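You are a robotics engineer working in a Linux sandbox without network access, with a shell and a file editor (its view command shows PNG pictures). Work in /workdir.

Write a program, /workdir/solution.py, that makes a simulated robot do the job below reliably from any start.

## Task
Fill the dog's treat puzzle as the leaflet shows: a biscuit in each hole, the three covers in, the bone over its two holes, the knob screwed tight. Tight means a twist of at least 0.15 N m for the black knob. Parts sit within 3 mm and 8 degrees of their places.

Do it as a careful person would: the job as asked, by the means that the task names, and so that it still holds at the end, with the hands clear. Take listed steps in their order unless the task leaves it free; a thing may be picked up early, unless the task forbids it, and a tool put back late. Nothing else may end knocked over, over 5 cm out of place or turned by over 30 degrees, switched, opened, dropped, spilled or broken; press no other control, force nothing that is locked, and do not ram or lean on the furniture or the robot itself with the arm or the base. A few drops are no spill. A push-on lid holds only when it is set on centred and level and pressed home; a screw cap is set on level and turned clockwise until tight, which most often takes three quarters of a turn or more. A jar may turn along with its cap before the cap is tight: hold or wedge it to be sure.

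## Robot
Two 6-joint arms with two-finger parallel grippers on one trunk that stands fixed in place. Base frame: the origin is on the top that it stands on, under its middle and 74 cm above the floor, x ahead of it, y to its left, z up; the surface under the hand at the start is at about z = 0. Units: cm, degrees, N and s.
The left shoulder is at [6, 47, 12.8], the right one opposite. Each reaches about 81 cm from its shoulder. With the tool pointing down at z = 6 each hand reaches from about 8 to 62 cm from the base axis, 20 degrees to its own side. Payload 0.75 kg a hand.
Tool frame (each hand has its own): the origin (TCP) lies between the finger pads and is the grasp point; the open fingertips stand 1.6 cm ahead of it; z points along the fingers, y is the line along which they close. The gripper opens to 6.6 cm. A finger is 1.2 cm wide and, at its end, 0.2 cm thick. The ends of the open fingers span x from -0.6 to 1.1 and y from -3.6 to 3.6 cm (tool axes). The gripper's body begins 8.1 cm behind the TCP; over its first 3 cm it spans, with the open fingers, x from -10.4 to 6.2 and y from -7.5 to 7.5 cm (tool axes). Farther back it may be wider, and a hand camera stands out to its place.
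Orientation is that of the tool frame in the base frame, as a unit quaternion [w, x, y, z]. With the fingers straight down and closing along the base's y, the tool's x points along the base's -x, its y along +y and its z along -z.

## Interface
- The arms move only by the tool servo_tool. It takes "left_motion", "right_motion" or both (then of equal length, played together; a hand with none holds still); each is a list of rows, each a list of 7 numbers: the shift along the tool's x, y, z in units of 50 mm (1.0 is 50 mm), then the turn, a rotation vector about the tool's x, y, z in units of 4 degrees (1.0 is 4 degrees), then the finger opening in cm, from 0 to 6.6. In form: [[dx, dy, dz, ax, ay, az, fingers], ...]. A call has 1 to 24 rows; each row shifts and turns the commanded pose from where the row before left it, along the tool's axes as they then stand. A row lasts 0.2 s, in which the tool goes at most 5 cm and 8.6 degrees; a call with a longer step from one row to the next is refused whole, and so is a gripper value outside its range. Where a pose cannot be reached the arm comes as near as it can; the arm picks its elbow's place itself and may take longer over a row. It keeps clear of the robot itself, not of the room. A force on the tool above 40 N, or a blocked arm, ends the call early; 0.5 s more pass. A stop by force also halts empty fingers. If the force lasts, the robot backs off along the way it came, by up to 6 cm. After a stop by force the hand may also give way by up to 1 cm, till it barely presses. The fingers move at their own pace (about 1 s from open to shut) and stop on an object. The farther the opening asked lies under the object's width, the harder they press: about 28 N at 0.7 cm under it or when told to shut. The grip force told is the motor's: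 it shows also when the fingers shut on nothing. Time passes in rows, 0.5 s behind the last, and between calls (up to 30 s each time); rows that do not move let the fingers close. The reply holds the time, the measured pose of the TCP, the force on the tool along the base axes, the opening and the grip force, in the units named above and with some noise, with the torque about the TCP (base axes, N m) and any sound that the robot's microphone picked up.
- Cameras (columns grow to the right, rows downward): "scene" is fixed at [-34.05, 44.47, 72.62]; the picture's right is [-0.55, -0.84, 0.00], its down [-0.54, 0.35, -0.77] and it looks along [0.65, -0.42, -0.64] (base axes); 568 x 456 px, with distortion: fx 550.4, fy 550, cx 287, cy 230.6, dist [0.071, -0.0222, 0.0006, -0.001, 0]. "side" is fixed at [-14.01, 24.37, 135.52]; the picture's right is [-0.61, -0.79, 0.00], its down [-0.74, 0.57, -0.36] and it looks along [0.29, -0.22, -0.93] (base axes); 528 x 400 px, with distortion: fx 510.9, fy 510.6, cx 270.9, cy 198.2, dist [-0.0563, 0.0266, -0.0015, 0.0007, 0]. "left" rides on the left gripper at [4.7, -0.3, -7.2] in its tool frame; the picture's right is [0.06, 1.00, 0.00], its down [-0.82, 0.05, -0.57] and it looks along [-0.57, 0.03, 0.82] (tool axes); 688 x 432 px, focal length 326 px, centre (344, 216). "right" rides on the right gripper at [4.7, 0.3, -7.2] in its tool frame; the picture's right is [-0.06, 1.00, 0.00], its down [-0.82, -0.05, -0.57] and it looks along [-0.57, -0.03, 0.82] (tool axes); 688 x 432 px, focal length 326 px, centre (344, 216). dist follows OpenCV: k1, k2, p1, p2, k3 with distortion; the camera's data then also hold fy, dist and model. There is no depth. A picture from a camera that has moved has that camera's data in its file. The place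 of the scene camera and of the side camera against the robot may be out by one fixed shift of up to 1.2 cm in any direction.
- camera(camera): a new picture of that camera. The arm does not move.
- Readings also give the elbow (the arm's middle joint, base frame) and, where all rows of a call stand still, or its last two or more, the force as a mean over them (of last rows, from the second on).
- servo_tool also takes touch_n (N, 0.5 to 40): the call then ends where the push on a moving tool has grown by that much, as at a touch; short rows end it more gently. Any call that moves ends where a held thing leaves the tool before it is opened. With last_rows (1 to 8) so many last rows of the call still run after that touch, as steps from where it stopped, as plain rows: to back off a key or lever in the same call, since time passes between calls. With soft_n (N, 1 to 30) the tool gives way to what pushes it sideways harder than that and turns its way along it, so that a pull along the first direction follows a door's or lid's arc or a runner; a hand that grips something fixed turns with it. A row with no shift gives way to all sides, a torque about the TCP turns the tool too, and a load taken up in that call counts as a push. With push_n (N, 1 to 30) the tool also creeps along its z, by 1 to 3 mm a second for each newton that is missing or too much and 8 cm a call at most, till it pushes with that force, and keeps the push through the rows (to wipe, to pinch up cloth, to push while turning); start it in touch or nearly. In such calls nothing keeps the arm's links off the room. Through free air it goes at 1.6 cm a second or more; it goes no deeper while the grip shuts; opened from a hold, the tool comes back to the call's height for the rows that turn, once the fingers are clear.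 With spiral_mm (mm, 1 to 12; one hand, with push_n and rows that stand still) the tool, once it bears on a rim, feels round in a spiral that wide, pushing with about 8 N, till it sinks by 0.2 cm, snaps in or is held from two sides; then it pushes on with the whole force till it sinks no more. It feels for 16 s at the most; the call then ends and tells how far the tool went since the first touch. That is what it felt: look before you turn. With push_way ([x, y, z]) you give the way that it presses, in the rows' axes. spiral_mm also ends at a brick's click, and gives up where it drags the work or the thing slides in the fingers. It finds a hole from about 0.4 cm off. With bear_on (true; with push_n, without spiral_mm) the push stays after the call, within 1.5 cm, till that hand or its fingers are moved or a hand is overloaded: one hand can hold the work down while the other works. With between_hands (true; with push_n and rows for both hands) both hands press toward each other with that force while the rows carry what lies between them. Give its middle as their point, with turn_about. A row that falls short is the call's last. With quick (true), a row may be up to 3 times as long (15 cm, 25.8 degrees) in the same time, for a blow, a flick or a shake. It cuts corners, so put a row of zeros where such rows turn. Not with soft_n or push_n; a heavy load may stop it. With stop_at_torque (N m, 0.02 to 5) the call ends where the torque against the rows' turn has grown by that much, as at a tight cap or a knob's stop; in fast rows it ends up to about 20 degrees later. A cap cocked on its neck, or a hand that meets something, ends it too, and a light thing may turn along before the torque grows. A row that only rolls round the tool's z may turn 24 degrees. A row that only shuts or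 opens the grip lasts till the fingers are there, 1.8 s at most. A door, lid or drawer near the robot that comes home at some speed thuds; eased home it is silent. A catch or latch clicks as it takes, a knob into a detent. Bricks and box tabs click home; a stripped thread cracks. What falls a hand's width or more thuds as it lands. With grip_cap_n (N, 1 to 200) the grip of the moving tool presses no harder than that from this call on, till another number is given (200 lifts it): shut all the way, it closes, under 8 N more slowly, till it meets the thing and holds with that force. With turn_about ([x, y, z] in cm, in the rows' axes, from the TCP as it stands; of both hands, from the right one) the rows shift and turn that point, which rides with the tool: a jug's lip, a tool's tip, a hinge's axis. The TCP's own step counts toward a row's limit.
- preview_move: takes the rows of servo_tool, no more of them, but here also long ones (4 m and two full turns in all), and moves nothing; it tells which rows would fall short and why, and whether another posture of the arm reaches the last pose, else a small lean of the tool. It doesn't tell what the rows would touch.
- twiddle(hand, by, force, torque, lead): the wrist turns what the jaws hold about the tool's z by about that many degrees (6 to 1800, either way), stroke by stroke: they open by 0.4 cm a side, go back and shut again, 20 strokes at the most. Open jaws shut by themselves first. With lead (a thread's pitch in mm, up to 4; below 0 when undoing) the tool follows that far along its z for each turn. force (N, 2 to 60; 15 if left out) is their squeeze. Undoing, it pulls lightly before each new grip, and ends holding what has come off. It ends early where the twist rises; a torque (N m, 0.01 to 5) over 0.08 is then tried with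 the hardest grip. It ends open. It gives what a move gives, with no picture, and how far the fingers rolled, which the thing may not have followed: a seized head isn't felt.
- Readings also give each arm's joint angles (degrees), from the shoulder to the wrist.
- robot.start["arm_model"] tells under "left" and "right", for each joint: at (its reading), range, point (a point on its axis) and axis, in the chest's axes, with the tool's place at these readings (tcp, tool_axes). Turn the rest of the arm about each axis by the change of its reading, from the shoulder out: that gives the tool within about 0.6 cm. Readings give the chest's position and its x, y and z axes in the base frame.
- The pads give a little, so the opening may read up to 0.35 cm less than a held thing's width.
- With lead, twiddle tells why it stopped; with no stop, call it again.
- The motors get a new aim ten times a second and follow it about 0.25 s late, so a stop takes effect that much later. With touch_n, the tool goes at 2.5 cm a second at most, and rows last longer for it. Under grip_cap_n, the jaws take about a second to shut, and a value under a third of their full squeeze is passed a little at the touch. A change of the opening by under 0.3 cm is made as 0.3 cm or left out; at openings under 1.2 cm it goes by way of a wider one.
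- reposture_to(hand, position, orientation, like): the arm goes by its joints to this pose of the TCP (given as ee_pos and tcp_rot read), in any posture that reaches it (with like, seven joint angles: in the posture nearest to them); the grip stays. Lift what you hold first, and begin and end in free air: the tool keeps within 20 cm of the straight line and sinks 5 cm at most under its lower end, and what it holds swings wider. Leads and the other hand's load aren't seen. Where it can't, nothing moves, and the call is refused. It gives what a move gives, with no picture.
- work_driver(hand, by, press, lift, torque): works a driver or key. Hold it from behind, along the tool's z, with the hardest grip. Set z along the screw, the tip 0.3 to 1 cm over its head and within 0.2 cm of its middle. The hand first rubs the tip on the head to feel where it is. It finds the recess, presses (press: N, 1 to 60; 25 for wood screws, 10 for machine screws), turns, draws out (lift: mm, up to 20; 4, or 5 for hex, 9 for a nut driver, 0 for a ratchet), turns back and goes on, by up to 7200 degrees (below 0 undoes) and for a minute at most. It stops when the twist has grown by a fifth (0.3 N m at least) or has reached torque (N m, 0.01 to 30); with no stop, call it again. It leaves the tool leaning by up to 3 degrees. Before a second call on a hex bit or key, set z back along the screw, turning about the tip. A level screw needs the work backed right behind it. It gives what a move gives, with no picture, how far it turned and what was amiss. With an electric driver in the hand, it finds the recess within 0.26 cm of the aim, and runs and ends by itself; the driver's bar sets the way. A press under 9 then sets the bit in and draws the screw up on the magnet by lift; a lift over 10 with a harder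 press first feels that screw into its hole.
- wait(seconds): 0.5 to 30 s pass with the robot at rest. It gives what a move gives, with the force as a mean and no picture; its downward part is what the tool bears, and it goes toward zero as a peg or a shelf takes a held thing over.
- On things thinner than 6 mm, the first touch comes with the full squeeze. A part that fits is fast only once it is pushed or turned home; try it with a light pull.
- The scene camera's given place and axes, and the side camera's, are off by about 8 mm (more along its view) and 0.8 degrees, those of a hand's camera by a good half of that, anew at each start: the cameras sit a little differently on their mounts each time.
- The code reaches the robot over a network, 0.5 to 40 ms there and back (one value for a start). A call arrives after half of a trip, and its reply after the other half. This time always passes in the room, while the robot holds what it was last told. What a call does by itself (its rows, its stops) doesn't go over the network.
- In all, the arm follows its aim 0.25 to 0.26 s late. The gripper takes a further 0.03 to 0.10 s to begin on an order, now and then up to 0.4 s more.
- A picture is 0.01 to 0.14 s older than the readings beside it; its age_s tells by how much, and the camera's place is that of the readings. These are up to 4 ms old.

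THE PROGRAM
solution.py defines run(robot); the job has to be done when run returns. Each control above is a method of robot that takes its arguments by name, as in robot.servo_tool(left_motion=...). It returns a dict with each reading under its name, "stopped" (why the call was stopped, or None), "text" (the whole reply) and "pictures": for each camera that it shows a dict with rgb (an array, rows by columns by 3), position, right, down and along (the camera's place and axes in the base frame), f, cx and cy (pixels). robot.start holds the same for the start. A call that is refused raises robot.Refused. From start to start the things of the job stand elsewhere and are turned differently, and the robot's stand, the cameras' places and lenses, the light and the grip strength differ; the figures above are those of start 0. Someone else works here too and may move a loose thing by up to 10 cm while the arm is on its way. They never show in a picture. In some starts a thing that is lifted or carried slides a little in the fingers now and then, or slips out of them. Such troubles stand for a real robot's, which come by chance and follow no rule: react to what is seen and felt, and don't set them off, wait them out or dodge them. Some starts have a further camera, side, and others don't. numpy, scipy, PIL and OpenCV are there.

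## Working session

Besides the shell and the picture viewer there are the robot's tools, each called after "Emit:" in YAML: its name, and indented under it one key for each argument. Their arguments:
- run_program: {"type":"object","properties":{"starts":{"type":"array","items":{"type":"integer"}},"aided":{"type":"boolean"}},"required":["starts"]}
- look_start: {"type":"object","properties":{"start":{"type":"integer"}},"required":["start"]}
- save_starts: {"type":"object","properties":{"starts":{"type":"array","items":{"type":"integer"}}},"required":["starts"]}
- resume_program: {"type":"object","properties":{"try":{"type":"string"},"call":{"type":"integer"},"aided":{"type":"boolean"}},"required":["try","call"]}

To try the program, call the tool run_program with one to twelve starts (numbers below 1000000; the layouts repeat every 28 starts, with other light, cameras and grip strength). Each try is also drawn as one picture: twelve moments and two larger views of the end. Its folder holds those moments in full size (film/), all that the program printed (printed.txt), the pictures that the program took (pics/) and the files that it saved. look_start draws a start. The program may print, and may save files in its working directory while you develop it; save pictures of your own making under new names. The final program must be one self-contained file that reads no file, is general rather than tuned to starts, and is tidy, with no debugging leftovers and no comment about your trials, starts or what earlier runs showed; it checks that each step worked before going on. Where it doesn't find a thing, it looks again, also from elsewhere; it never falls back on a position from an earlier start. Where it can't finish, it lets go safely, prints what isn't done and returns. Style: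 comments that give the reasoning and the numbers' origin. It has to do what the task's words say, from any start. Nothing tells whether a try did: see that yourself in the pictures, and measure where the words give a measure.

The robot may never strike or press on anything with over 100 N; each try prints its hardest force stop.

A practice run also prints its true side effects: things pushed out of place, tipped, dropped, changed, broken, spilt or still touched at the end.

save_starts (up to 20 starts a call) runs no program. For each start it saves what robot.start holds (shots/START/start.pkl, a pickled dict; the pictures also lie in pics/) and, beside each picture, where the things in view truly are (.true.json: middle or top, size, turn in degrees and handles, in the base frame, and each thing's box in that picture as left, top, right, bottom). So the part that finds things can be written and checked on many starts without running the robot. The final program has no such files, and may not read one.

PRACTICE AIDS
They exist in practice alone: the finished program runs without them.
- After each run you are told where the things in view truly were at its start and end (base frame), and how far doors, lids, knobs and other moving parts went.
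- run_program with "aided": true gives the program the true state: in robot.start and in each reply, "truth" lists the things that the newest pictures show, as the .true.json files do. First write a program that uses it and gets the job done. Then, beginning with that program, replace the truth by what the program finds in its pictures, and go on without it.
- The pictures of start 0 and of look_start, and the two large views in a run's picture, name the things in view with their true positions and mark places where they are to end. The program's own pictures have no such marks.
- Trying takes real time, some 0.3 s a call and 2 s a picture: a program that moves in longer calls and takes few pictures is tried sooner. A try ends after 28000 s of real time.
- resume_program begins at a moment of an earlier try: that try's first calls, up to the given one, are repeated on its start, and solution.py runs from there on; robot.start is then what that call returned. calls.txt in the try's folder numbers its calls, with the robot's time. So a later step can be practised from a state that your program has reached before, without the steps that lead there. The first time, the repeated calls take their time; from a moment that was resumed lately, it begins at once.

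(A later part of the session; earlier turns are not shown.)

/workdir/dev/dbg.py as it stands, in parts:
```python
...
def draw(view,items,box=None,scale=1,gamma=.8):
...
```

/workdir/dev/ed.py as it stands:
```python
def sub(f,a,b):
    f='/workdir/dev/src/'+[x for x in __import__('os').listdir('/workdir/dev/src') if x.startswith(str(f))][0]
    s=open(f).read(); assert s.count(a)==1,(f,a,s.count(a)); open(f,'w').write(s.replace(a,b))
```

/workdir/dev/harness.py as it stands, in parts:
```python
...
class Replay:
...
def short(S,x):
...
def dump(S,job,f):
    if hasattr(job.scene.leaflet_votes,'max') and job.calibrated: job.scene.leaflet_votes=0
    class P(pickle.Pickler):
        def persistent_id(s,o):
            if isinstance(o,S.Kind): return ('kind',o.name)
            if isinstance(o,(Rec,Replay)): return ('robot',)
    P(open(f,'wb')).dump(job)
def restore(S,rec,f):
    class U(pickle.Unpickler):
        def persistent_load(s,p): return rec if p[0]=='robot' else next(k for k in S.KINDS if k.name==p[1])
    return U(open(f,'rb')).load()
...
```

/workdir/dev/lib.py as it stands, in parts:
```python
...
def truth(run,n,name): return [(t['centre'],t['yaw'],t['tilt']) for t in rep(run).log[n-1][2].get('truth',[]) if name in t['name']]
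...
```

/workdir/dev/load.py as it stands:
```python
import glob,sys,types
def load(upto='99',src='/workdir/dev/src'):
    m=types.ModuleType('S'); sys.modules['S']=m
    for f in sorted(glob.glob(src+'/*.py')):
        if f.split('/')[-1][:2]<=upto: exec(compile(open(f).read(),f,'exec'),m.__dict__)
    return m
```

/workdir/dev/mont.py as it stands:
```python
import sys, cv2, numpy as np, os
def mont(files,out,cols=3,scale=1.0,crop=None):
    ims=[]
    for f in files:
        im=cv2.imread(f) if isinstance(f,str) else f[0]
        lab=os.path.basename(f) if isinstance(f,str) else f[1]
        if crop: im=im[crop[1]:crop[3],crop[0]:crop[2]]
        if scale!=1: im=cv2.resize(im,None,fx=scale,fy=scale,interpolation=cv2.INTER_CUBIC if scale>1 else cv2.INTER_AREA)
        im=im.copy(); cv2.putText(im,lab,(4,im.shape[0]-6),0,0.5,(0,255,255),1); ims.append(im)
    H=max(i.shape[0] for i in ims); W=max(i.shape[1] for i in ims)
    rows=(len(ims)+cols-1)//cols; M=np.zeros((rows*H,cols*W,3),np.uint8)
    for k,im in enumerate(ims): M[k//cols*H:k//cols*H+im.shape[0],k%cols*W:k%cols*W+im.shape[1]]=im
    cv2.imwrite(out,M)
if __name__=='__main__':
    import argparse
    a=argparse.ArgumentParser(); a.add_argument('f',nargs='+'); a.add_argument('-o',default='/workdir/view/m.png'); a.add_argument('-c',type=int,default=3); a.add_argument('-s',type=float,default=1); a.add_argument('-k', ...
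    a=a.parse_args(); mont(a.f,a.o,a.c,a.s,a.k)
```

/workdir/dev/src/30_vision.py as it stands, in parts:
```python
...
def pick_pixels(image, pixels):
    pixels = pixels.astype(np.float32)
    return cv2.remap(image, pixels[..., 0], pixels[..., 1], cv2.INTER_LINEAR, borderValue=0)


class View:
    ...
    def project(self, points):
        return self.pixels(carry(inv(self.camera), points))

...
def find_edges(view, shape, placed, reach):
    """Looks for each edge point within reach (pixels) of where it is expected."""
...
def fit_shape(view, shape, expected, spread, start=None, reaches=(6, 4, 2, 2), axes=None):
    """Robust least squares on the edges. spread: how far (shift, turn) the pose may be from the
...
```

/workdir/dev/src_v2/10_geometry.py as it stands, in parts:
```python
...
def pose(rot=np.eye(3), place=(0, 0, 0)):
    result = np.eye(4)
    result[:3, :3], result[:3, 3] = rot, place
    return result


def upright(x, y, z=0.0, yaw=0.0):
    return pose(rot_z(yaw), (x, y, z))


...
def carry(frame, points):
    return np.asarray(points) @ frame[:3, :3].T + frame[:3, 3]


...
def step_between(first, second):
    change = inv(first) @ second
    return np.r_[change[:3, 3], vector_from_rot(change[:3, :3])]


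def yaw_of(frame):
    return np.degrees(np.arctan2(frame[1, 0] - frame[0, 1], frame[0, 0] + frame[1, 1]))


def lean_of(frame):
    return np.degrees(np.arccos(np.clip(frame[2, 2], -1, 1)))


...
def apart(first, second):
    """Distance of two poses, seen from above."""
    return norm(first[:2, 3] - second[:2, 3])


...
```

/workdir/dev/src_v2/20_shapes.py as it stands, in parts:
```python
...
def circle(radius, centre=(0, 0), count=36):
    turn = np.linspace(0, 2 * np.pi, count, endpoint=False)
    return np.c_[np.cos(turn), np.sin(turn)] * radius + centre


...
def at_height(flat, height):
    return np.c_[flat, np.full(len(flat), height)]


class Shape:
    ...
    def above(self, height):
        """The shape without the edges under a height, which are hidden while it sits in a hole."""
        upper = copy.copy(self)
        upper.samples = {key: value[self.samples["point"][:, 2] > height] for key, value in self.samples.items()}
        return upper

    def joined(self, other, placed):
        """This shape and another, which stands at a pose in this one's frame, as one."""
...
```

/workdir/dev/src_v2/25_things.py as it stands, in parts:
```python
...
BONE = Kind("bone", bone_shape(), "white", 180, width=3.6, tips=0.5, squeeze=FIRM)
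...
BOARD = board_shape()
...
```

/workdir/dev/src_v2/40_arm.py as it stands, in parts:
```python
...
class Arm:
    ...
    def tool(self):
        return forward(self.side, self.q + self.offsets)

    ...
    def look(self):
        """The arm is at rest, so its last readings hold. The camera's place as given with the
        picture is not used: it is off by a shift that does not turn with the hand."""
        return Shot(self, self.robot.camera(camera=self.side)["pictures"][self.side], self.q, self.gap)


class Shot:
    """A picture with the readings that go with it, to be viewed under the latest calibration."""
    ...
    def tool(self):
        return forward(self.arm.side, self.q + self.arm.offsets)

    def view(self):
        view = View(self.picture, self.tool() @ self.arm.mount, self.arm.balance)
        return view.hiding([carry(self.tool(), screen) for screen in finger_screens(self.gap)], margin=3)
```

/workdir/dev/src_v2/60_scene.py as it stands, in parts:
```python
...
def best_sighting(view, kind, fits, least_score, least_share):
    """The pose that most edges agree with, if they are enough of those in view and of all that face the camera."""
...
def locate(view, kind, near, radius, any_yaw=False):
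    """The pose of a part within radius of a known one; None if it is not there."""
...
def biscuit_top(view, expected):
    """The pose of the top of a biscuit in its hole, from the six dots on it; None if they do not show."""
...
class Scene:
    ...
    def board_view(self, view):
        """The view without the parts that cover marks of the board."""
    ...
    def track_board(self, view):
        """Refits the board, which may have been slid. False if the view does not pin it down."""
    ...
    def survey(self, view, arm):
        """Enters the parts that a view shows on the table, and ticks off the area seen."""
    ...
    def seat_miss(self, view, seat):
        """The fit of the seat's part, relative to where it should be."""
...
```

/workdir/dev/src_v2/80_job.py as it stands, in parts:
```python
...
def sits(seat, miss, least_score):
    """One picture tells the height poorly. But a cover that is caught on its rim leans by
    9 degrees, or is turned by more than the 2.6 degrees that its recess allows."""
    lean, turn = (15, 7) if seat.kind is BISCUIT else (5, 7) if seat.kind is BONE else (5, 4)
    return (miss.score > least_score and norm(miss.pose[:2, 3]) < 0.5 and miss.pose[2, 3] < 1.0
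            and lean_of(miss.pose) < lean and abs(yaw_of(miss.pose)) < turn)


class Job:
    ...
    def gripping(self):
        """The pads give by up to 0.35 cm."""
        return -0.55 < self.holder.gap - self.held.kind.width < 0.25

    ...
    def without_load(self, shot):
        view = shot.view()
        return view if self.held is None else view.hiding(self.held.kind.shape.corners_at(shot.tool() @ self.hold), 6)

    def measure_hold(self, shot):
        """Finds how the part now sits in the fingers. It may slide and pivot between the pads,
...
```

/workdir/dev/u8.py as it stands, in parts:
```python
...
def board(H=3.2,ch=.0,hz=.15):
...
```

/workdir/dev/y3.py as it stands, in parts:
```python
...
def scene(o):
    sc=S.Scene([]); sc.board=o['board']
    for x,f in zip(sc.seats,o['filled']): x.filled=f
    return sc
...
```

View /workdir/view/m1.png

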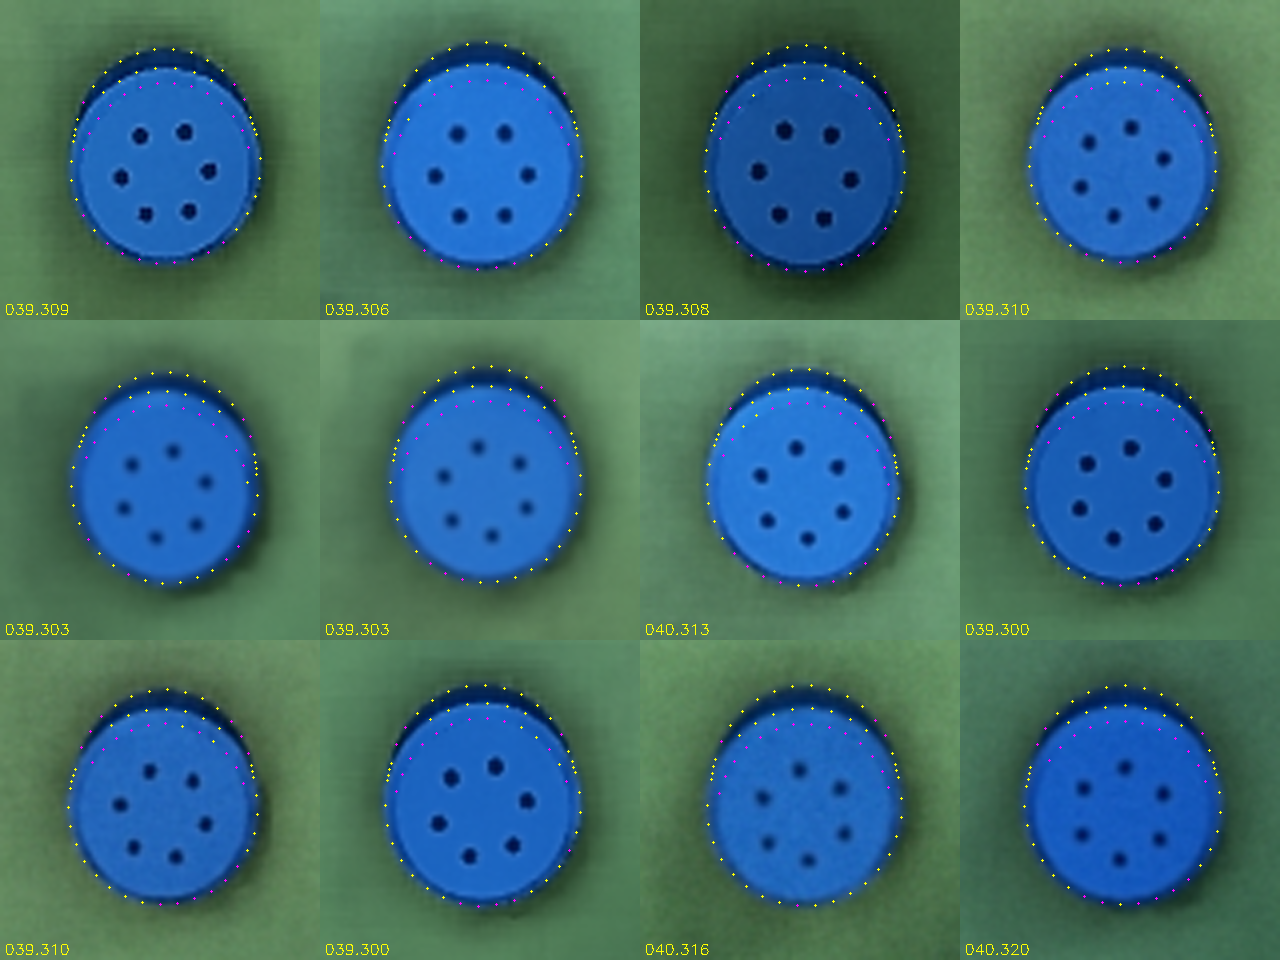

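```bash
cd /workdir/dev; python - <<'E'
from ed import sub
sub(60,'''def locate(view, kind, near, radius, any_yaw=False):
    """The pose of a part within radius of a known one; None if it is not there."""''','''def locate(view, kind, near, radius, any_yaw=False, least_score=0.45):
    """The pose of a part within radius of a known one; None if it is not there.
    A true fit scores 0.6 to 0.95, the less where the light hides the creases."""''')
sub(60,'''    return best_sighting(view, kind, [fit for fit in fits if abs(fit.pose[2, 3] - near[2, 3]) < 0.4 + depth], 0.55, 0.35)''',
'''    fits = [fit for fit in fits if abs(fit.pose[2, 3] - near[2, 3]) < 0.4 + depth]
    return best_sighting(view, kind, fits, least_score, 0.3)''')
sub(60,'''0.5 + 0.4 * kind.radius, any_yaw=True)''','''0.5 + 0.4 * kind.radius, any_yaw=True, least_score=0.58)''')
sub(80,'''        place = thing.pose
        try:''','''        place = source = thing.pose
        try:''')
sub(80,'''            if thing in scene.loose or (thing is self.held and self.gripping()):  # not for want of the part
''','''            if self.gripping() if thing is self.held else place is source:  # a slip is no fault of the grip
''')
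E
grep -n 'locate(' src/*.py | cut -c1-170
cat > c7.py <<'E'
"""regression of hold / seat / board / survey fits; usage: c7.py srcdir out.pkl"""
import sys,glob,re,pickle,numpy as np,harness
from load import load
S=load(src='/workdir/dev/'+sys.argv[1]); out={}
for d in sorted(glob.glob('/workdir/runs/039_*')+glob.glob('/workdir/runs/040_*')):
    rb=harness.Replay(d); L=open(d+'/out.txt').read().split('\n')
    def at(n):
        job=harness.restore(S,rb,d+'/st/%d.pkl'%n); rb.i=n-1; job.scene.margin=1
        return job,job.arms[rb.log[n-1][1]['camera']=='right'].look()
    for l in L:
        m=re.match(r'#(\d+) +measure_hold',l)
        if m:
            n=int(m[1]); job,sh=at(n); ok=job.measure_hold(sh); job.scene.track_board(job.without_load(sh))
            out['hold',d[-12:],n]=(job.held.kind.name,ok,sh.tool()@job.hold,job.scene.board,rb.log[n-1][2].get('truth'))
        m=re.match(r'#(\d+) +seat_miss _ ([a-z ]+) ->',l)
        if m:
            n=int(m[1]); job,sh=at(n); seat=next(s for s in job.scene.seats if s.name==m[2]); f=job.scene.seat_miss(sh.view(),seat)
            out['seat',d[-12:],n,m[2]]=(seat.kind.name,f.score,f.pose,S.sits(seat,f,.5 if seat.kind is S.BISCUIT else .35))
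    ns=sorted(int(f.split('/')[-1][:-4]) for f in glob.glob(d+'/st/*.pkl'))
    job0,_=at(next(n for n in ns if at(n)[0].calibrated))
    for n in ns[:18]:
        rb.i=n-1; sh=at(n)[1]; a=job0.arms[sh.arm.side=='right']; sh=S.Shot(a,sh.picture,sh.q,sh.gap); job0.scene.loose=[]; job0.scene.survey(sh.view(),a)
        out['survey',d[-12:],n]=([(t.kind.name,t.pose) for t in job0.scene.loose],rb.start['truth']+rb.log[n-1][2].get('truth',[]))
pickle.dump(out,open(sys.argv[2],'wb'))
E
export OMP_NUM_THREADS=1; time (python c7.py src_v2 /tmp/r_old.pkl & python c7.py src /tmp/r_new.pkl; wait) 2>&1 | tail -5
cat > c8.py <<'E'
import pickle,numpy as np
from load import load
S=load()
np.set_printoptions(precision=2,suppress=True,linewidth=200)
o,n=[pickle.load(open('/tmp/r_%s.pkl'%k,'rb')) for k in ('old','new')]
pc=lambda x,p=(50,95,100):np.percentile(x,p)
for kind in S.KINDS:
    ks=[k for k in o if k[0]=='hold' and o[k][0]==kind.name]
    print('hold',kind.name,len(ks),sum(not n[k][1] for k in ks),'dxy',pc([S.apart(o[k][2],n[k][2]) for k in ks]),'dang',pc([np.linalg.norm(S.step_between(o[k][2],n[k][2])[3:]) for k in ks]),'board',pc([S.apart(o[k][3],n[k][3]) for k in ks]))
    ks=[k for k in o if k[0]=='seat' and o[k][0]==kind.name and o[k][3]]
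    print('  seat',len(ks),'score',pc([o[k][1] for k in ks],(0,5,50)),pc([n[k][1] for k in ks],(0,5,50)),'lean',pc([S.lean_of(o[k][2]) for k in ks]),pc([S.lean_of(n[k][2]) for k in ks]))
print([(k,o[k][3],n[k][3],n[k][1]) for k in o if k[0]=='seat' and o[k][3]!=n[k][3]])
for d in (o,n):
    good=0; bad=[]
    for k,v in d.items():
        if k[0]=='survey':
            for name,P in v[0]:
                if any(name.split()[-1] in t['name'] and np.linalg.norm(np.array(t['centre'][:2])-P[:2,3])<2.2 for t in v[1]): good+=1
                else: bad.append((k[1:],name,P[:2,3]))
    print(good,bad)
E
python c8.py
```

```text
src/60_scene.py:67:def locate(view, kind, near, radius, any_yaw=False, least_score=0.45):
src/60_scene.py:212:                found = locate(view, kind, upright(*place[:2]), 0.5 + 0.4 * kind.radius, any_yaw=True, least_score=0.58)
src/80_job.py:178:        found = locate(view, thing.kind, thing.pose, radius, any_yaw=radius > 1)
src/80_job.py:422:        found = locate(arm.look().view(), kind, levelled(goal), 1.0) if known and lean_of(goal) < 20 else None
src/80_job.py:480:        found = locate(arm.look().view(), KNOB, knob, radius)
                                  ~~~~~~~~~~~~~~~~^^^^
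  File "/workdir/dev/src/80_job.py", line 231, in measure_hold
    kind, tool, view = self.held.kind, shot.tool(), shot.view()
                       ^^^^^^^^^^^^^^
AttributeError: 'NoneType' object has no attribute 'kind'
real	0m9.714s
user	0m18.009s
sys	0m0.995s
Traceback (most recent call last):
  File "/workdir/dev/c8.py", line 5, in <module>
    o,n=[pickle.load(open('/tmp/r_%s.pkl'%k,'rb')) for k in ('old','new')]
                     ~~~~^^^^^^^^^^^^^^^^^^^^^^^^
FileNotFoundError: [Errno 2] No such file or directory: '/tmp/r_old.pkl'
```

```bash
cd /workdir/dev; sed -i 's/n=int(m\[1\]); job,sh=at(n); ok=job.measure_hold(sh);/n=int(m[1]); job,sh=at(n)\n            if job.held is None: continue\n            ok=job.measure_hold(sh);/' c7.py; export OMP_NUM_THREADS=1; time (python c7.py src_v2 /tmp/r_old.pkl & python c7.py src /tmp/r_new.pkl; wait) 2>&1 | tail -5; python c8.py
```

```text
hold round cover 47 0 dxy [0.   0.02 0.03] dang [0.08 0.32 0.96] board [0. 0. 0.]
  seat 46 score [0.62 0.65 0.79] [0.62 0.66 0.8 ] lean [1.94 3.81 4.24] [2.12 4.15 5.28]
hold square cover 49 0 dxy [0.   0.04 0.07] dang [0.05 0.68 1.44] board [0. 0. 0.]
  seat 46 score [0.55 0.63 0.78] [0.56 0.62 0.81] lean [1.39 3.08 3.91] [1.33 3.04 3.94]
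hold triangle cover 57 0 dxy [0.   0.03 0.06] dang [0.09 0.45 0.72] board [0.   0.   0.07]
  seat 46 score [0.61 0.65 0.82] [0.59 0.65 0.81] lean [1.76 4.27 4.6 ] [1.74 4.22 4.6 ]
hold bone 47 0 dxy [0.   0.   0.03] dang [0.   0.05 0.14] board [0. 0. 0.]
  seat 46 score [0.54 0.76 0.86] [0.56 0.75 0.86] lean [0.72 2.04 4.11] [0.74 2.23 6.72]
hold knob 66 0 dxy [0.   0.02 0.03] dang [0.05 0.3  0.55] board [0.   0.03 0.19]
  seat 23 score [0.67 0.73 0.85] [0.71 0.72 0.87] lean [0.42 0.79 4.1 ] [0.45 0.83 3.94]
hold biscuit 247 0 dxy [0.   0.02 0.07] dang [0.03 0.22 7.59] board [0.   0.   0.02]
  seat 118 score [0.54 0.64 0.89] [0.46 0.62 0.89] lean [2.83 4.36 8.46] [3.05 5.04 7.95]
[(('seat', '039_start305', 189, 'second biscuit under the bone'), np.True_, False, 0.4583333333333333), (('seat', '039_start305', 493, 'bone'), np.False_, np.True_, 0.7218045112781954), (('seat', '039_start306', 594, 'round cover'), np.True_, np.False_, 0.6774193548387096), (('seat', '040_start318', 439, 'bone'), np.True_, np.False_, 0.562874251497006), (('seat', '040_start319', 173, 'second biscuit under the bone'), np.True_, False, 0.48936170212765956)]
778 [(('040_start314', 30), 'knob', array([20.7 , 22.25]))]
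764 []
real	4m16.088s
user	8m4.409s
sys	0m17.062s
```

```bash
cd /workdir/dev; cat > c9.py <<'E'
import pickle,numpy as np,lib,cv2,dbg
from mont import mont
S=lib.S
n=pickle.load(open('/tmp/r_new.pkl','rb'))
ks=sorted([k for k in n if k[0]=='seat' and n[k][0]=='biscuit'],key=lambda k:n[k][1])[:8]
ims=[]
for k in ks:
    run=k[1].replace('_start','.'); job,sh=lib.at(run,k[2]); v=sh.view(); seat=next(s for s in job.scene.seats if s.name==k[3]); P=job.scene.board@seat.local@n[k][2]
    e=S.find_edges(v,S.BISCUIT.shape.above(1.2),P,2); m=((e['found']-e['pixel'])*e['normal']).sum(1)
    print(k[1:3],round(n[k][1],2),lib.short(n[k][2]),S.biscuit_top(v,job.scene.board@seat.local) is not None)
    c=v.project(P[:3,3]+(0,0,1.5)).astype(int); im=np.pad(sh.picture['rgb'][...,::-1],((60,60),(60,60),(0,0)))[c[1]+10:c[1]+110,c[0]+10:c[0]+110]
    im=cv2.resize(im,None,fx=3,fy=3,interpolation=cv2.INTER_CUBIC)
    for p,ok in zip(e['pixel'],e['hit']&(abs(m)<1.2)): cv2.circle(im,tuple(((p-c+50+.5)*3).astype(int).tolist()),1,(255,255,0) if ok else (255,0,255),-1)
    ims.append((im,run))
mont(ims,'/workdir/view/m1.png',4,1)
E
python c9.py
```

```text
('039_start305', 189) 0.46 [0.13 -0.02 -0.37|-0.0 6.6] True
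('040_start319', 173) 0.49 [0.05 0.00 -0.10|-0.0 2.6] True
('039_start311', 215) 0.51 [-0.01 -0.07 -0.46|0.0 2.0] True
('039_start310', 168) 0.53 [-0.04 0.08 -0.18|-0.0 0.8] True
('040_start322', 152) 0.58 [0.00 -0.03 -0.72|0.0 0.9] True
('040_start319', 93) 0.6 [-0.16 -0.01 -0.31|0.0 7.9] True
('040_start315', 156) 0.62 [-0.00 0.21 -0.24|0.0 3.0] True
('040_start313', 178) 0.62 [-0.03 -0.02 -0.66|-0.0 7.9] True
```

View /workdir/view/m1.png

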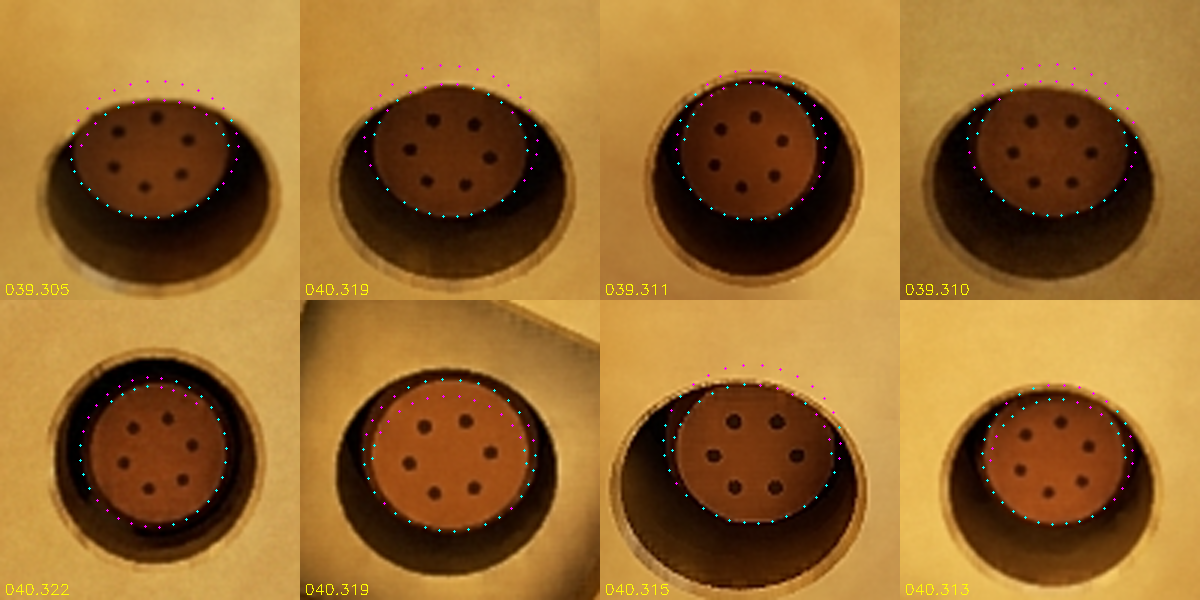

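```bash
cd /workdir/dev; cat > d1.py <<'E'
import glob,re,numpy as np
np.set_printoptions(precision=2,suppress=True,linewidth=200)
R=[];none=0
for f in glob.glob('/workdir/runs/0[34][049]_*/out.txt'):
    for l in open(f):
        m=re.match(r'#\d+ +biscuit_top \[(\S+) (\S+) (\S+)\|\S+ \S+\] -> (.*)',l)
        if m:
            k=re.match(r'\[(\S+) (\S+) (\S+)\|\S+ (\S+)\]',m[4])
            if not k: none+=1; print(f,l); continue
            a=np.array(m.group(1,2,3),float); b=np.array(k.group(1,2,3,4),float); R.append([np.linalg.norm(b[:2]-a[:2]),b[2]-a[2]-1.5,b[3]])
R=np.array(R); print(len(R),none); print(np.percentile(R,[0,1,5,50,95,99,100],axis=0))
E
python d1.py
```

```text
149 0
[[ 0.01 -0.25  0.  ]
 [ 0.02 -0.24  0.2 ]
 [ 0.03 -0.17  0.5 ]
 [ 0.09 -0.01  1.7 ]
 [ 0.25  0.17  4.4 ]
 [ 0.32  0.24  6.18]
 [ 0.38  0.25 12.2 ]]
```

```bash
cd /workdir/dev; python - <<'E'
from ed import sub
sub(60,'''        if kind is BISCUIT:  # the rim of an empty hole could pass for its outline
            top = np.vstack([circle(radius, count=12) for radius in (0.2, 0.4, 0.6, 0.8)])
            pixels = view.project(carry(expected, at_height(top, kind.height)))
            if np.median(pick_pixels(view.maps[kind.colour], pixels[None])) < 0.45:
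                return Fit(np.eye(4))
''','''        if kind is BISCUIT:
            top = biscuit_top(view, expected)
            if top is not None:
                miss = inv(expected) @ top
                return Fit(miss @ upright(0, 0, -kind.height, -yaw_of(miss)), score=1.0)
            # Without the dots its colour must show, as the rim of an empty hole could pass for its outline.
            face = np.vstack([circle(radius, count=12) for radius in (0.2, 0.4, 0.6, 0.8)])
            pixels = view.project(carry(expected, at_height(face, kind.height)))
            if np.median(pick_pixels(view.maps[kind.colour], pixels[None])) < 0.45:
                return Fit(np.eye(4))
''')
E
grep -h -B1 -A6 'biscuit_top.* 12.2\]' ../runs/0[34][049]_*/out.txt | cut -c1-160
for s in 320 322; do echo == $s; grep -n -A200 'put_in . knob' ../runs/040_start$s/out.txt | grep -E 'put_in|measure_hold|lower|insert|check_seat|take|plan_fetch|track_board' | cut -c1-210 | head -48; done
```

```text
#157    track_board _ -> True [35.19 6.65 3.46|-95.3 0.1]
#157    biscuit_top [39.72 1.40 1.02|-95.3 0.1] -> [39.66 1.51 2.50|-107.5 12.2] 
#158    fingers 0 12 -> None gap 0.00
#159    settle [40.23  1.62  4.52] 0.20 0.30 [0.3  0.   1.79] -> True 1 calls miss [-0.    0.05 -0.21]
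#160    settle [40.23  1.62  3.62] 0.08 0.15 [0.3  0.   1.79] -> True 1 calls miss [ 0.04 -0.03  0.  ]
#164    lower L [0.3  0.   1.79] [40.23  1.62  2.52] -> True 4 calls miss [ 0.05  0.08 -0.11] F [ 6.1 -7.5  7.1]
#168    track_board _ -> True [35.19 6.60 3.46|-95.4 0.2]
#168    biscuit_top [39.72 1.34 1.03|-95.4 0.2] -> [39.64 1.43 2.65|-106.5 1.7] 
== 320
309:#380 t510 put_in R knob _
311-#382     measure_hold _ -> True hold [0.81 0.01 2.61] axis [-24.73  -0.12 -51.69] at [40.39 6.23 8.46|23.9 0.9] [([40.0, 6.0, 9.5], 78.0, 1)]
312-#382     track_board _ -> True [35.22 6.81 3.49|-95.6 0.0]
314-#387     measure_hold _ -> True hold [0.81 0.   2.61] axis [-24.74  -0.07 -51.69] at [40.26 6.22 6.96|24.3 0.5] [([39.9, 6.0, 8.0], 79.0, 1)]
315-#387     track_board _ -> True [35.24 6.79 3.51|-95.7 0.1]
317-#392     lower R [0.81 0.   2.61] [40.21  6.3   5.8 ] -> True 3 calls miss [ 0.    0.01 -0.04] F [6.2 8.  1.6]
318-#394     measure_hold _ -> True hold [0.85 0.01 2.57] axis [-25.98  -0.22 -51.07] at [40.18 6.25 5.85|24.3 0.7] [([39.8, 6.1, 6.9], 79.0, 0)]
319-#394     track_board _ -> True [35.27 7.09 3.43|-95.7 0.3]
320-#394    insert R knob _ -> False 
323-#398     measure_hold _ -> True hold [0.82 0.   2.61] axis [-25.22  -0.2  -51.45] at [40.26 6.62 8.49|24.2 0.9] [([39.9, 6.4, 9.6], 79.0, 1)]
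324-#398     track_board _ -> True [35.18 6.80 3.50|-95.8 0.1]
326-#403     measure_hold _ -> True hold [0.81 0.01 2.61] axis [-25.07  -0.23 -51.52] at [40.22 6.39 7.37|24.1 0.7] [([39.9, 6.2, 8.4], 79.0, 1)]
327-#403     track_board _ -> True [35.19 6.79 3.48|-95.9 0.2]
329-#406     lower R [0.81 0.01 2.61] [40.16  6.28  5.78] -> True 2 calls miss [-0.04 -0.   -0.07] F [3.1 3.2 3.6]
330-#408     measure_hold _ -> True hold [0.88 0.01 2.55] axis [-26.72  -0.16 -50.69] at [40.14 6.21 5.87|23.9 0.7] [([39.8, 6.0, 6.9], 79.0, 0)]
331-#408     track_board _ -> True [35.25 7.06 3.44|-95.9 0.2]
332-#408    insert R knob _ -> False 
335-#413     measure_hold _ -> True hold [0.83 0.   2.6 ] axis [-25.56  -0.2  -51.28] at [40.34 6.48 8.17|23.9 1.2] [([40.0, 6.3, 9.2], 79.0, 2)]
336-#413     track_board _ -> True [35.19 6.79 3.52|-96.0 0.1]
338-#418     measure_hold _ -> True hold [0.83 0.01 2.61] axis [-25.52  -0.2  -51.3 ] at [40.03 6.27 7.03|24.3 0.4] [([39.7, 6.0, 8.1], 80.0, 1)]
339-#418     track_board _ -> True [35.27 7.07 3.46|-96.0 0.3]
341-#420     measure_hold _ -> True hold [0.82 0.01 2.62] axis [-25.4   -0.22 -51.36] at [40.28 6.56 7.13|24.2 0.6] [([39.9, 6.3, 8.2], 80.0, 1)]
342-#420     track_board _ -> True [35.28 7.07 3.45|-96.0 0.3]
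344-#433     lower R [0.82 0.01 2.62] [40.24  6.56  5.76] -> True 7 calls miss [-0.19 -0.01  0.14] F [ -9.8 -15.4  13.4]
345-#434     measure_hold _ -> True hold [1.05 0.   2.23] axis [-28.58  -0.2  -49.66] at [40.21 6.25 5.85|23.8 0.5] [([39.8, 6.1, 6.9], 80.0, 0)]
346-#434     track_board _ -> True [35.29 7.10 3.43|-96.0 0.2]
347-#434    insert R knob _ -> False 
349-#437 SETBACK in put_in: the knob does not go in
353-#441     measure_hold _ -> True hold [1.02 0.01 2.22] axis [-25.17  -0.25 -51.48] at [21.83 6.94 8.82|19.9 4.2] [([21.4, 6.8, 9.9], 77.0, 5)]
354-#441     track_board _ -> True [35.30 6.84 3.40|-95.3 0.1]
355-#447     lower R [1.02 0.01 2.22] [22.    7.   -0.05] -> True 5 calls miss [-0.06 -0.12 -0.11] F [0.4 1.8 3.9]
358-#451   plan_fetch knob -> (knob[22.04 7.07 -0.02|20.0 0.0] move(0.1 left tilt 0 turn 100)[40.27 6.37 4.99|-95.3 0.1] True) cpu 0.1
359-#451 t573 take L knob[22.04 7.07 -0.02|20.0 0.0] [0.19 -0.23 2.54|0.0 180.0]
365:#464 t592 put_in L knob _
367-#466     measure_hold _ -> True hold [0.35 0.   2.54] axis [ -0.04   0.17 -57.3 ] at [40.16 6.32 8.43|4.5 0.9] [([39.8, 6.2, 9.5], 62.0, 0)]
368-#466     track_board _ -> True [35.22 6.65 3.50|-95.5 0.1]
370-#471     measure_hold _ -> True hold [0.34 0.01 2.52] axis [  0.14   0.09 -57.3 ] at [40.14 6.12 7.14|4.4 0.2] [([39.8, 6.0, 8.2], 62.0, 0)]
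371-#471     track_board _ -> True [35.23 6.64 3.51|-95.4 0.2]
373-#475     lower L [0.34 0.01 2.52] [40.2   6.17  5.8 ] -> True 2 calls miss [-0.05 -0.09 -0.15] F [ 6.5 -8.   0.2]
374-#477     measure_hold _ -> True hold [0.37 0.01 2.53] axis [ -0.83   0.05 -57.29] at [40.23 6.24 5.80|4.2 0.7] [([39.9, 6.1, 6.9], 61.0, 0)]
375-#477     track_board _ -> True [35.24 6.65 3.49|-95.5 0.1]
376-#477    insert L knob _ -> True 
378-#482     track_board _ -> True [35.27 6.77 3.51|-95.4 0.1]
380-#482    check_seat _ knob -> True 
418-#578    track_board _ -> True [35.15 6.84 3.50|-95.3 0.3]
423-#580    track_board _ -> True [35.10 6.91 3.49|-95.3 0.2]
== 322
318:#382 t596 put_in R knob _
320-#384     measure_hold _ -> True hold [0.87 0.   2.53] axis [-23.92  -0.14 -52.07] at [29.05 12.62 7.18|68.1 2.3] [([29.3, 12.6, 8.2], 62.0, 2)]
321-#384     track_board _ -> True [25.05 12.50 3.52|-93.0 0.3]
323-#389     measure_hold _ -> True hold [0.86 0.   2.54] axis [-23.89  -0.09 -52.08] at [30.11 12.34 7.13|66.6 0.7] [([30.3, 12.3, 8.1], 60.0, 1)]
324-#389     track_board _ -> True [25.06 12.40 3.52|-92.4 0.1]
326-#427     lower R [0.86 0.   2.54] [30.05 12.19  5.81] -> False 30 calls miss [-0.06 -0.15 -0.64] F [ 4.4 12.6  4.4]
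327-#427    insert R knob _ -> False 
330-#431     measure_hold _ -> True hold [0.86 0.   2.54] axis [-23.85  -0.12 -52.1 ] at [30.23 12.35 8.76|67.2 0.5] [([30.4, 12.3, 9.7], 61.0, 1)]
331-#431     track_board _ -> True [25.04 12.47 3.55|-93.2 0.2]
333-#436     measure_hold _ -> True hold [0.86 0.   2.54] axis [-23.93  -0.1  -52.06] at [30.07 12.25 7.38|66.9 0.2] [([30.3, 12.2, 8.4], 61.0, 1)]
334-#436     track_board _ -> True [25.05 12.49 3.52|-93.2 0.3]
336-#465     lower R [0.86 0.   2.54] [30.05 12.21  5.78] -> False 26 calls miss [ 0.07 -0.2  -0.6 ] F [4.8 8.  7.8]
337-#465    insert R knob _ -> False 
340-#469     measure_hold _ -> True hold [0.9  0.   2.51] axis [-25.51  -0.13 -51.31] at [29.93 12.29 8.60|66.7 1.5] [([30.2, 12.3, 9.6], 60.0, 1)]
341-#469     track_board _ -> True [25.05 12.46 3.53|-93.2 0.2]
343-#472     measure_hold _ -> True hold [0.9  0.   2.51] axis [-25.5   -0.14 -51.31] at [30.04 12.16 7.10|67.0 0.4] [([30.3, 12.1, 8.1], 61.0, 1)]
344-#472     track_board _ -> True [25.05 12.51 3.54|-93.2 0.2]
346-#492     lower R [0.9  0.   2.51] [30.05 12.22  5.8 ] -> True 19 calls miss [-0.05  0.02 -0.13] F [ 8.7  5.  -1.9]
347-#494     measure_hold _ -> True hold [0.95 0.   2.47] axis [-27.02  -0.17 -50.53] at [30.09 12.14 5.90|65.1 0.6] [([30.3, 12.1, 6.9], 59.0, 0)]
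348-#494     track_board _ -> True [25.04 12.64 3.47|-93.1 0.1]
349-#494    insert R knob _ -> True 
351-#499     track_board _ -> True [24.97 12.51 3.45|-92.8 0.2]
353-#499    check_seat _ knob -> True 
391-#593    track_board _ -> True [24.93 12.45 3.49|-91.6 0.4]
396-#595    track_board _ -> True [24.91 12.45 3.51|-91.8 0.2]
```

```bash
cd /workdir/dev; cat > d2.py <<'E'
import lib,numpy as np,cv2,dbg,sys
from mont import mont
S=lib.S; ims=[]
for run,n in (('040.320',413),('040.320',418),('040.322',436),('040.322',472)):
    job,sh=lib.at(run,n); v=job.scene.board_view(job.without_load(sh)); sc=job.scene
    shapes=[(t,S.BOARD.joined(S.BONE.shape,S.upright(*S.STUD,0,t))) for t in np.arange(-9,9.1,1.5)]
    t,shape,f=max(((t,s,S.fit_shape(v,s,sc.board,[.5,.5,.12,.3,.3,1.5],reaches=(2,))) for t,s in shapes),key=lambda x:x[2].count)
    print(run,n,t,lib.short(f),lib.truth(run,n,'bone'),lib.truth(run,n,'board'))
    ims.append((dbg.draw(v,[(shape,sc.board)]),'%s %d'%(run,n)))
mont(ims,'/workdir/view/m1.png',2,1)
E
python d2.py; sed -n 60,147p src/25_things.py
```

```text
040.320 413 0.0 fit[35.19 6.78 3.52|-96.0 0.1] s0.81 n69 [([39.8, 6.1, 4.3], -96.0, 0)] [([34.8, 6.6, 3.2], -96.0, 0)]
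040.320 418 0.0 fit[35.28 7.09 3.44|-96.0 0.4] s0.80 n65 [([39.8, 6.1, 4.3], -96.0, 0)] [([34.8, 6.6, 3.2], -96.0, 0)]
040.322 436 1.5 fit[25.05 12.49 3.53|-93.2 0.4] s0.71 n70 [([30.3, 12.1, 4.3], -92.0, 0)] [([25.3, 12.3, 3.2], -92.0, 0)]
040.322 472 1.5 fit[25.05 12.51 3.54|-93.2 0.3] s0.71 n70 [([30.3, 12.1, 4.3], -92.0, 0)] [([25.3, 12.3, 3.2], -92.0, 0)]
BISCUIT_DOTS = at_height(circle(0.55, count=6), 0)
KINDS = (ROUND_COVER, SQUARE_COVER, TRIANGLE_COVER, BONE, KNOB, BISCUIT)

# The board's frame has its origin in the middle of the top face, x along its length and y
# towards the stud. Holes and recesses have a 0.15 cm chamfer.
BOARD_HALF = np.array([14.5, 9.5])
BOARD_TOP = 3.5
RECESS_DEPTH = 0.8
HOLE_DEPTH = 2.45
PLAIN_HOLES = ((-4.8, 5.0), (4.8, 5.0))
STUD = (0.0, 5.0)
STUD_HEIGHT = 2.9
THREAD_START = 2.33  # the knob slides down to here
PITCH = 0.125  # an M8 thread
RECESSES = {ROUND_COVER: ((-9.2, -4.2), circle(2.7)),
            SQUARE_COVER: ((0.0, -4.2), rectangle(2.5, 2.5)),
            TRIANGLE_COVER: ((9.2, -4.8), blunt_triangle(2.1, 3.05))}


def board_shape():
    quarters = [circle(1.8, corner, 16)[np.arange(4 * k, 4 * k + 5) % 16]
                for k, corner in enumerate(rectangle(*BOARD_HALF - 1.8))]
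    shape = Shape().solid("wood", np.vstack(quarters), [(0, -3.2), (0, 0)], 130, creases=(1,))
    for hole in PLAIN_HOLES:
        shape.mark(circle(1.5, hole), -0.15, 28)
    for centre, outline in RECESSES.values():
        shape.mark(outline + centre, -0.15, 32).mark(circle(1.5, centre), -RECESS_DEPTH, 24, cone=1.0)
    for sign in (-1, 1):  # the two printed paws
        paw = upright(11.2 * sign, 4.95, 0, -20 * sign)
        blots = [(circle(1) * (0.68, 0.62), 12)]
        blots += [(circle(1) * (0.28, 0.37) + toe, 6)
                  for toe in ((0.42, 1.47), (-0.42, 1.47), (1.07, 0.81), (-1.07, 0.81))]
        for loop, count in blots:
            shape.mark(carry(paw, at_height(loop, 0))[:, :2], 0, count)
    return shape.solid(None, circle(0.57, STUD, 10), [(0, 0), (0, STUD_HEIGHT)], 0)


BOARD = board_shape()

# The leaflet is an A3 sheet on a stand. Its frame lies on the table under the middle of the
# sheet's lower edge, with x pointing away from the reader.
SHEET_WIDTH, SHEET_BACK, SHEET_TOP = 42, 13.5, 26.5
LEAFLET = Shape().solid(None, np.array([[0, 0], [19.3, 0], [SHEET_BACK, SHEET_TOP]]),
                        [(0, -SHEET_WIDTH / 2), (0, SHEET_WIDTH / 2)], 0)
LEAFLET_UPRIGHT = pose(rot_x(90))

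# The fingers in the tool frame, as the hand cameras show them: (x, y beyond the gap, z).
FINGER_OUTLINE = np.array([[1.72, 2.16, -2.7], [0.82, 0.18, 1.79], [0.82, 0.0, 1.79],
                           [-0.17, 0.0, 1.79], [-1.9, 0.48, -3.0]])
FINGER_HULL = np.array([[0.82, 0.0, 1.79], [-0.17, 0.0, 1.79], [0.82, 0.2, 1.79], [-0.17, 0.2, 1.79],
                        [1.0, 0.6, 0.85], [-0.5, 0.6, 0.85], [1.2, 1.0, -0.1], [-0.85, 1.0, -0.1],
                        [1.4, 1.4, -1.0], [-1.2, 1.4, -1.0], [1.8, 2.3, -3.0], [-1.9, 2.3, -3.0],
                        [2.3, 3.6, -5.0], [-2.6, 3.6, -5.0]])
FINGERTIP = np.array([0.3, 0.0, 1.79])
PAD = np.array([0.3, 0.0, 1.39])  # middle of the grip, 0.4 cm behind the fingertips
OPEN = 6.6


def both_fingers(points, gap):
    return [(points + (0, gap / 2, 0)) * (1, sign, 1) for sign in (1, -1)]


def finger_shape(gap):
    shape = Shape()
    for sign, (back, outer, near, far, root) in zip((1, -1), both_fingers(FINGER_OUTLINE, gap)):
        shape.finger_edge(0.6 * back + 0.4 * outer, outer, (0, sign, 1), 14)
        shape.finger_edge(near, far, (0, -sign, 0), 6).finger_edge(far, root, (0, -sign, 0), 16)
    return shape


def finger_screens(gap):
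    """Two convex pieces per finger that cover what it hides, out to the picture's border."""
    inner = np.array([[-2.98, 0.78, -6.0]])
    wedge = np.vstack([FINGER_OUTLINE, inner])
    flank = np.vstack([FINGER_OUTLINE[:1], inner, FINGER_OUTLINE[:1] + (0, 9, 0), inner + (0, 9, 0)])
    return both_fingers(wedge, gap) + both_fingers(flank, gap)


def gripper_body():
    """Points on the gripper's body, as the robot's description gives it, and on the wrist.
    The robot itself keeps the ends of the fingers' rail 3 cm farther off than that."""
    rim = along_loop(rectangle(8.3, 7.5) + (-2.1, 0), 20)[0]
    rim = np.vstack([rim, rectangle(8.3, 7.5) + (-2.1, 0), rectangle(4, 4), rectangle(2.5, 10.5)])
    wrist = [at_height(circle(5.0, count=8), z) for z in (-17, -21, -25)]
    return np.vstack([at_height(rim, -8.1), at_height(rim, -13.0)] + wrist)


GRIPPER_BODY = gripper_body()
```

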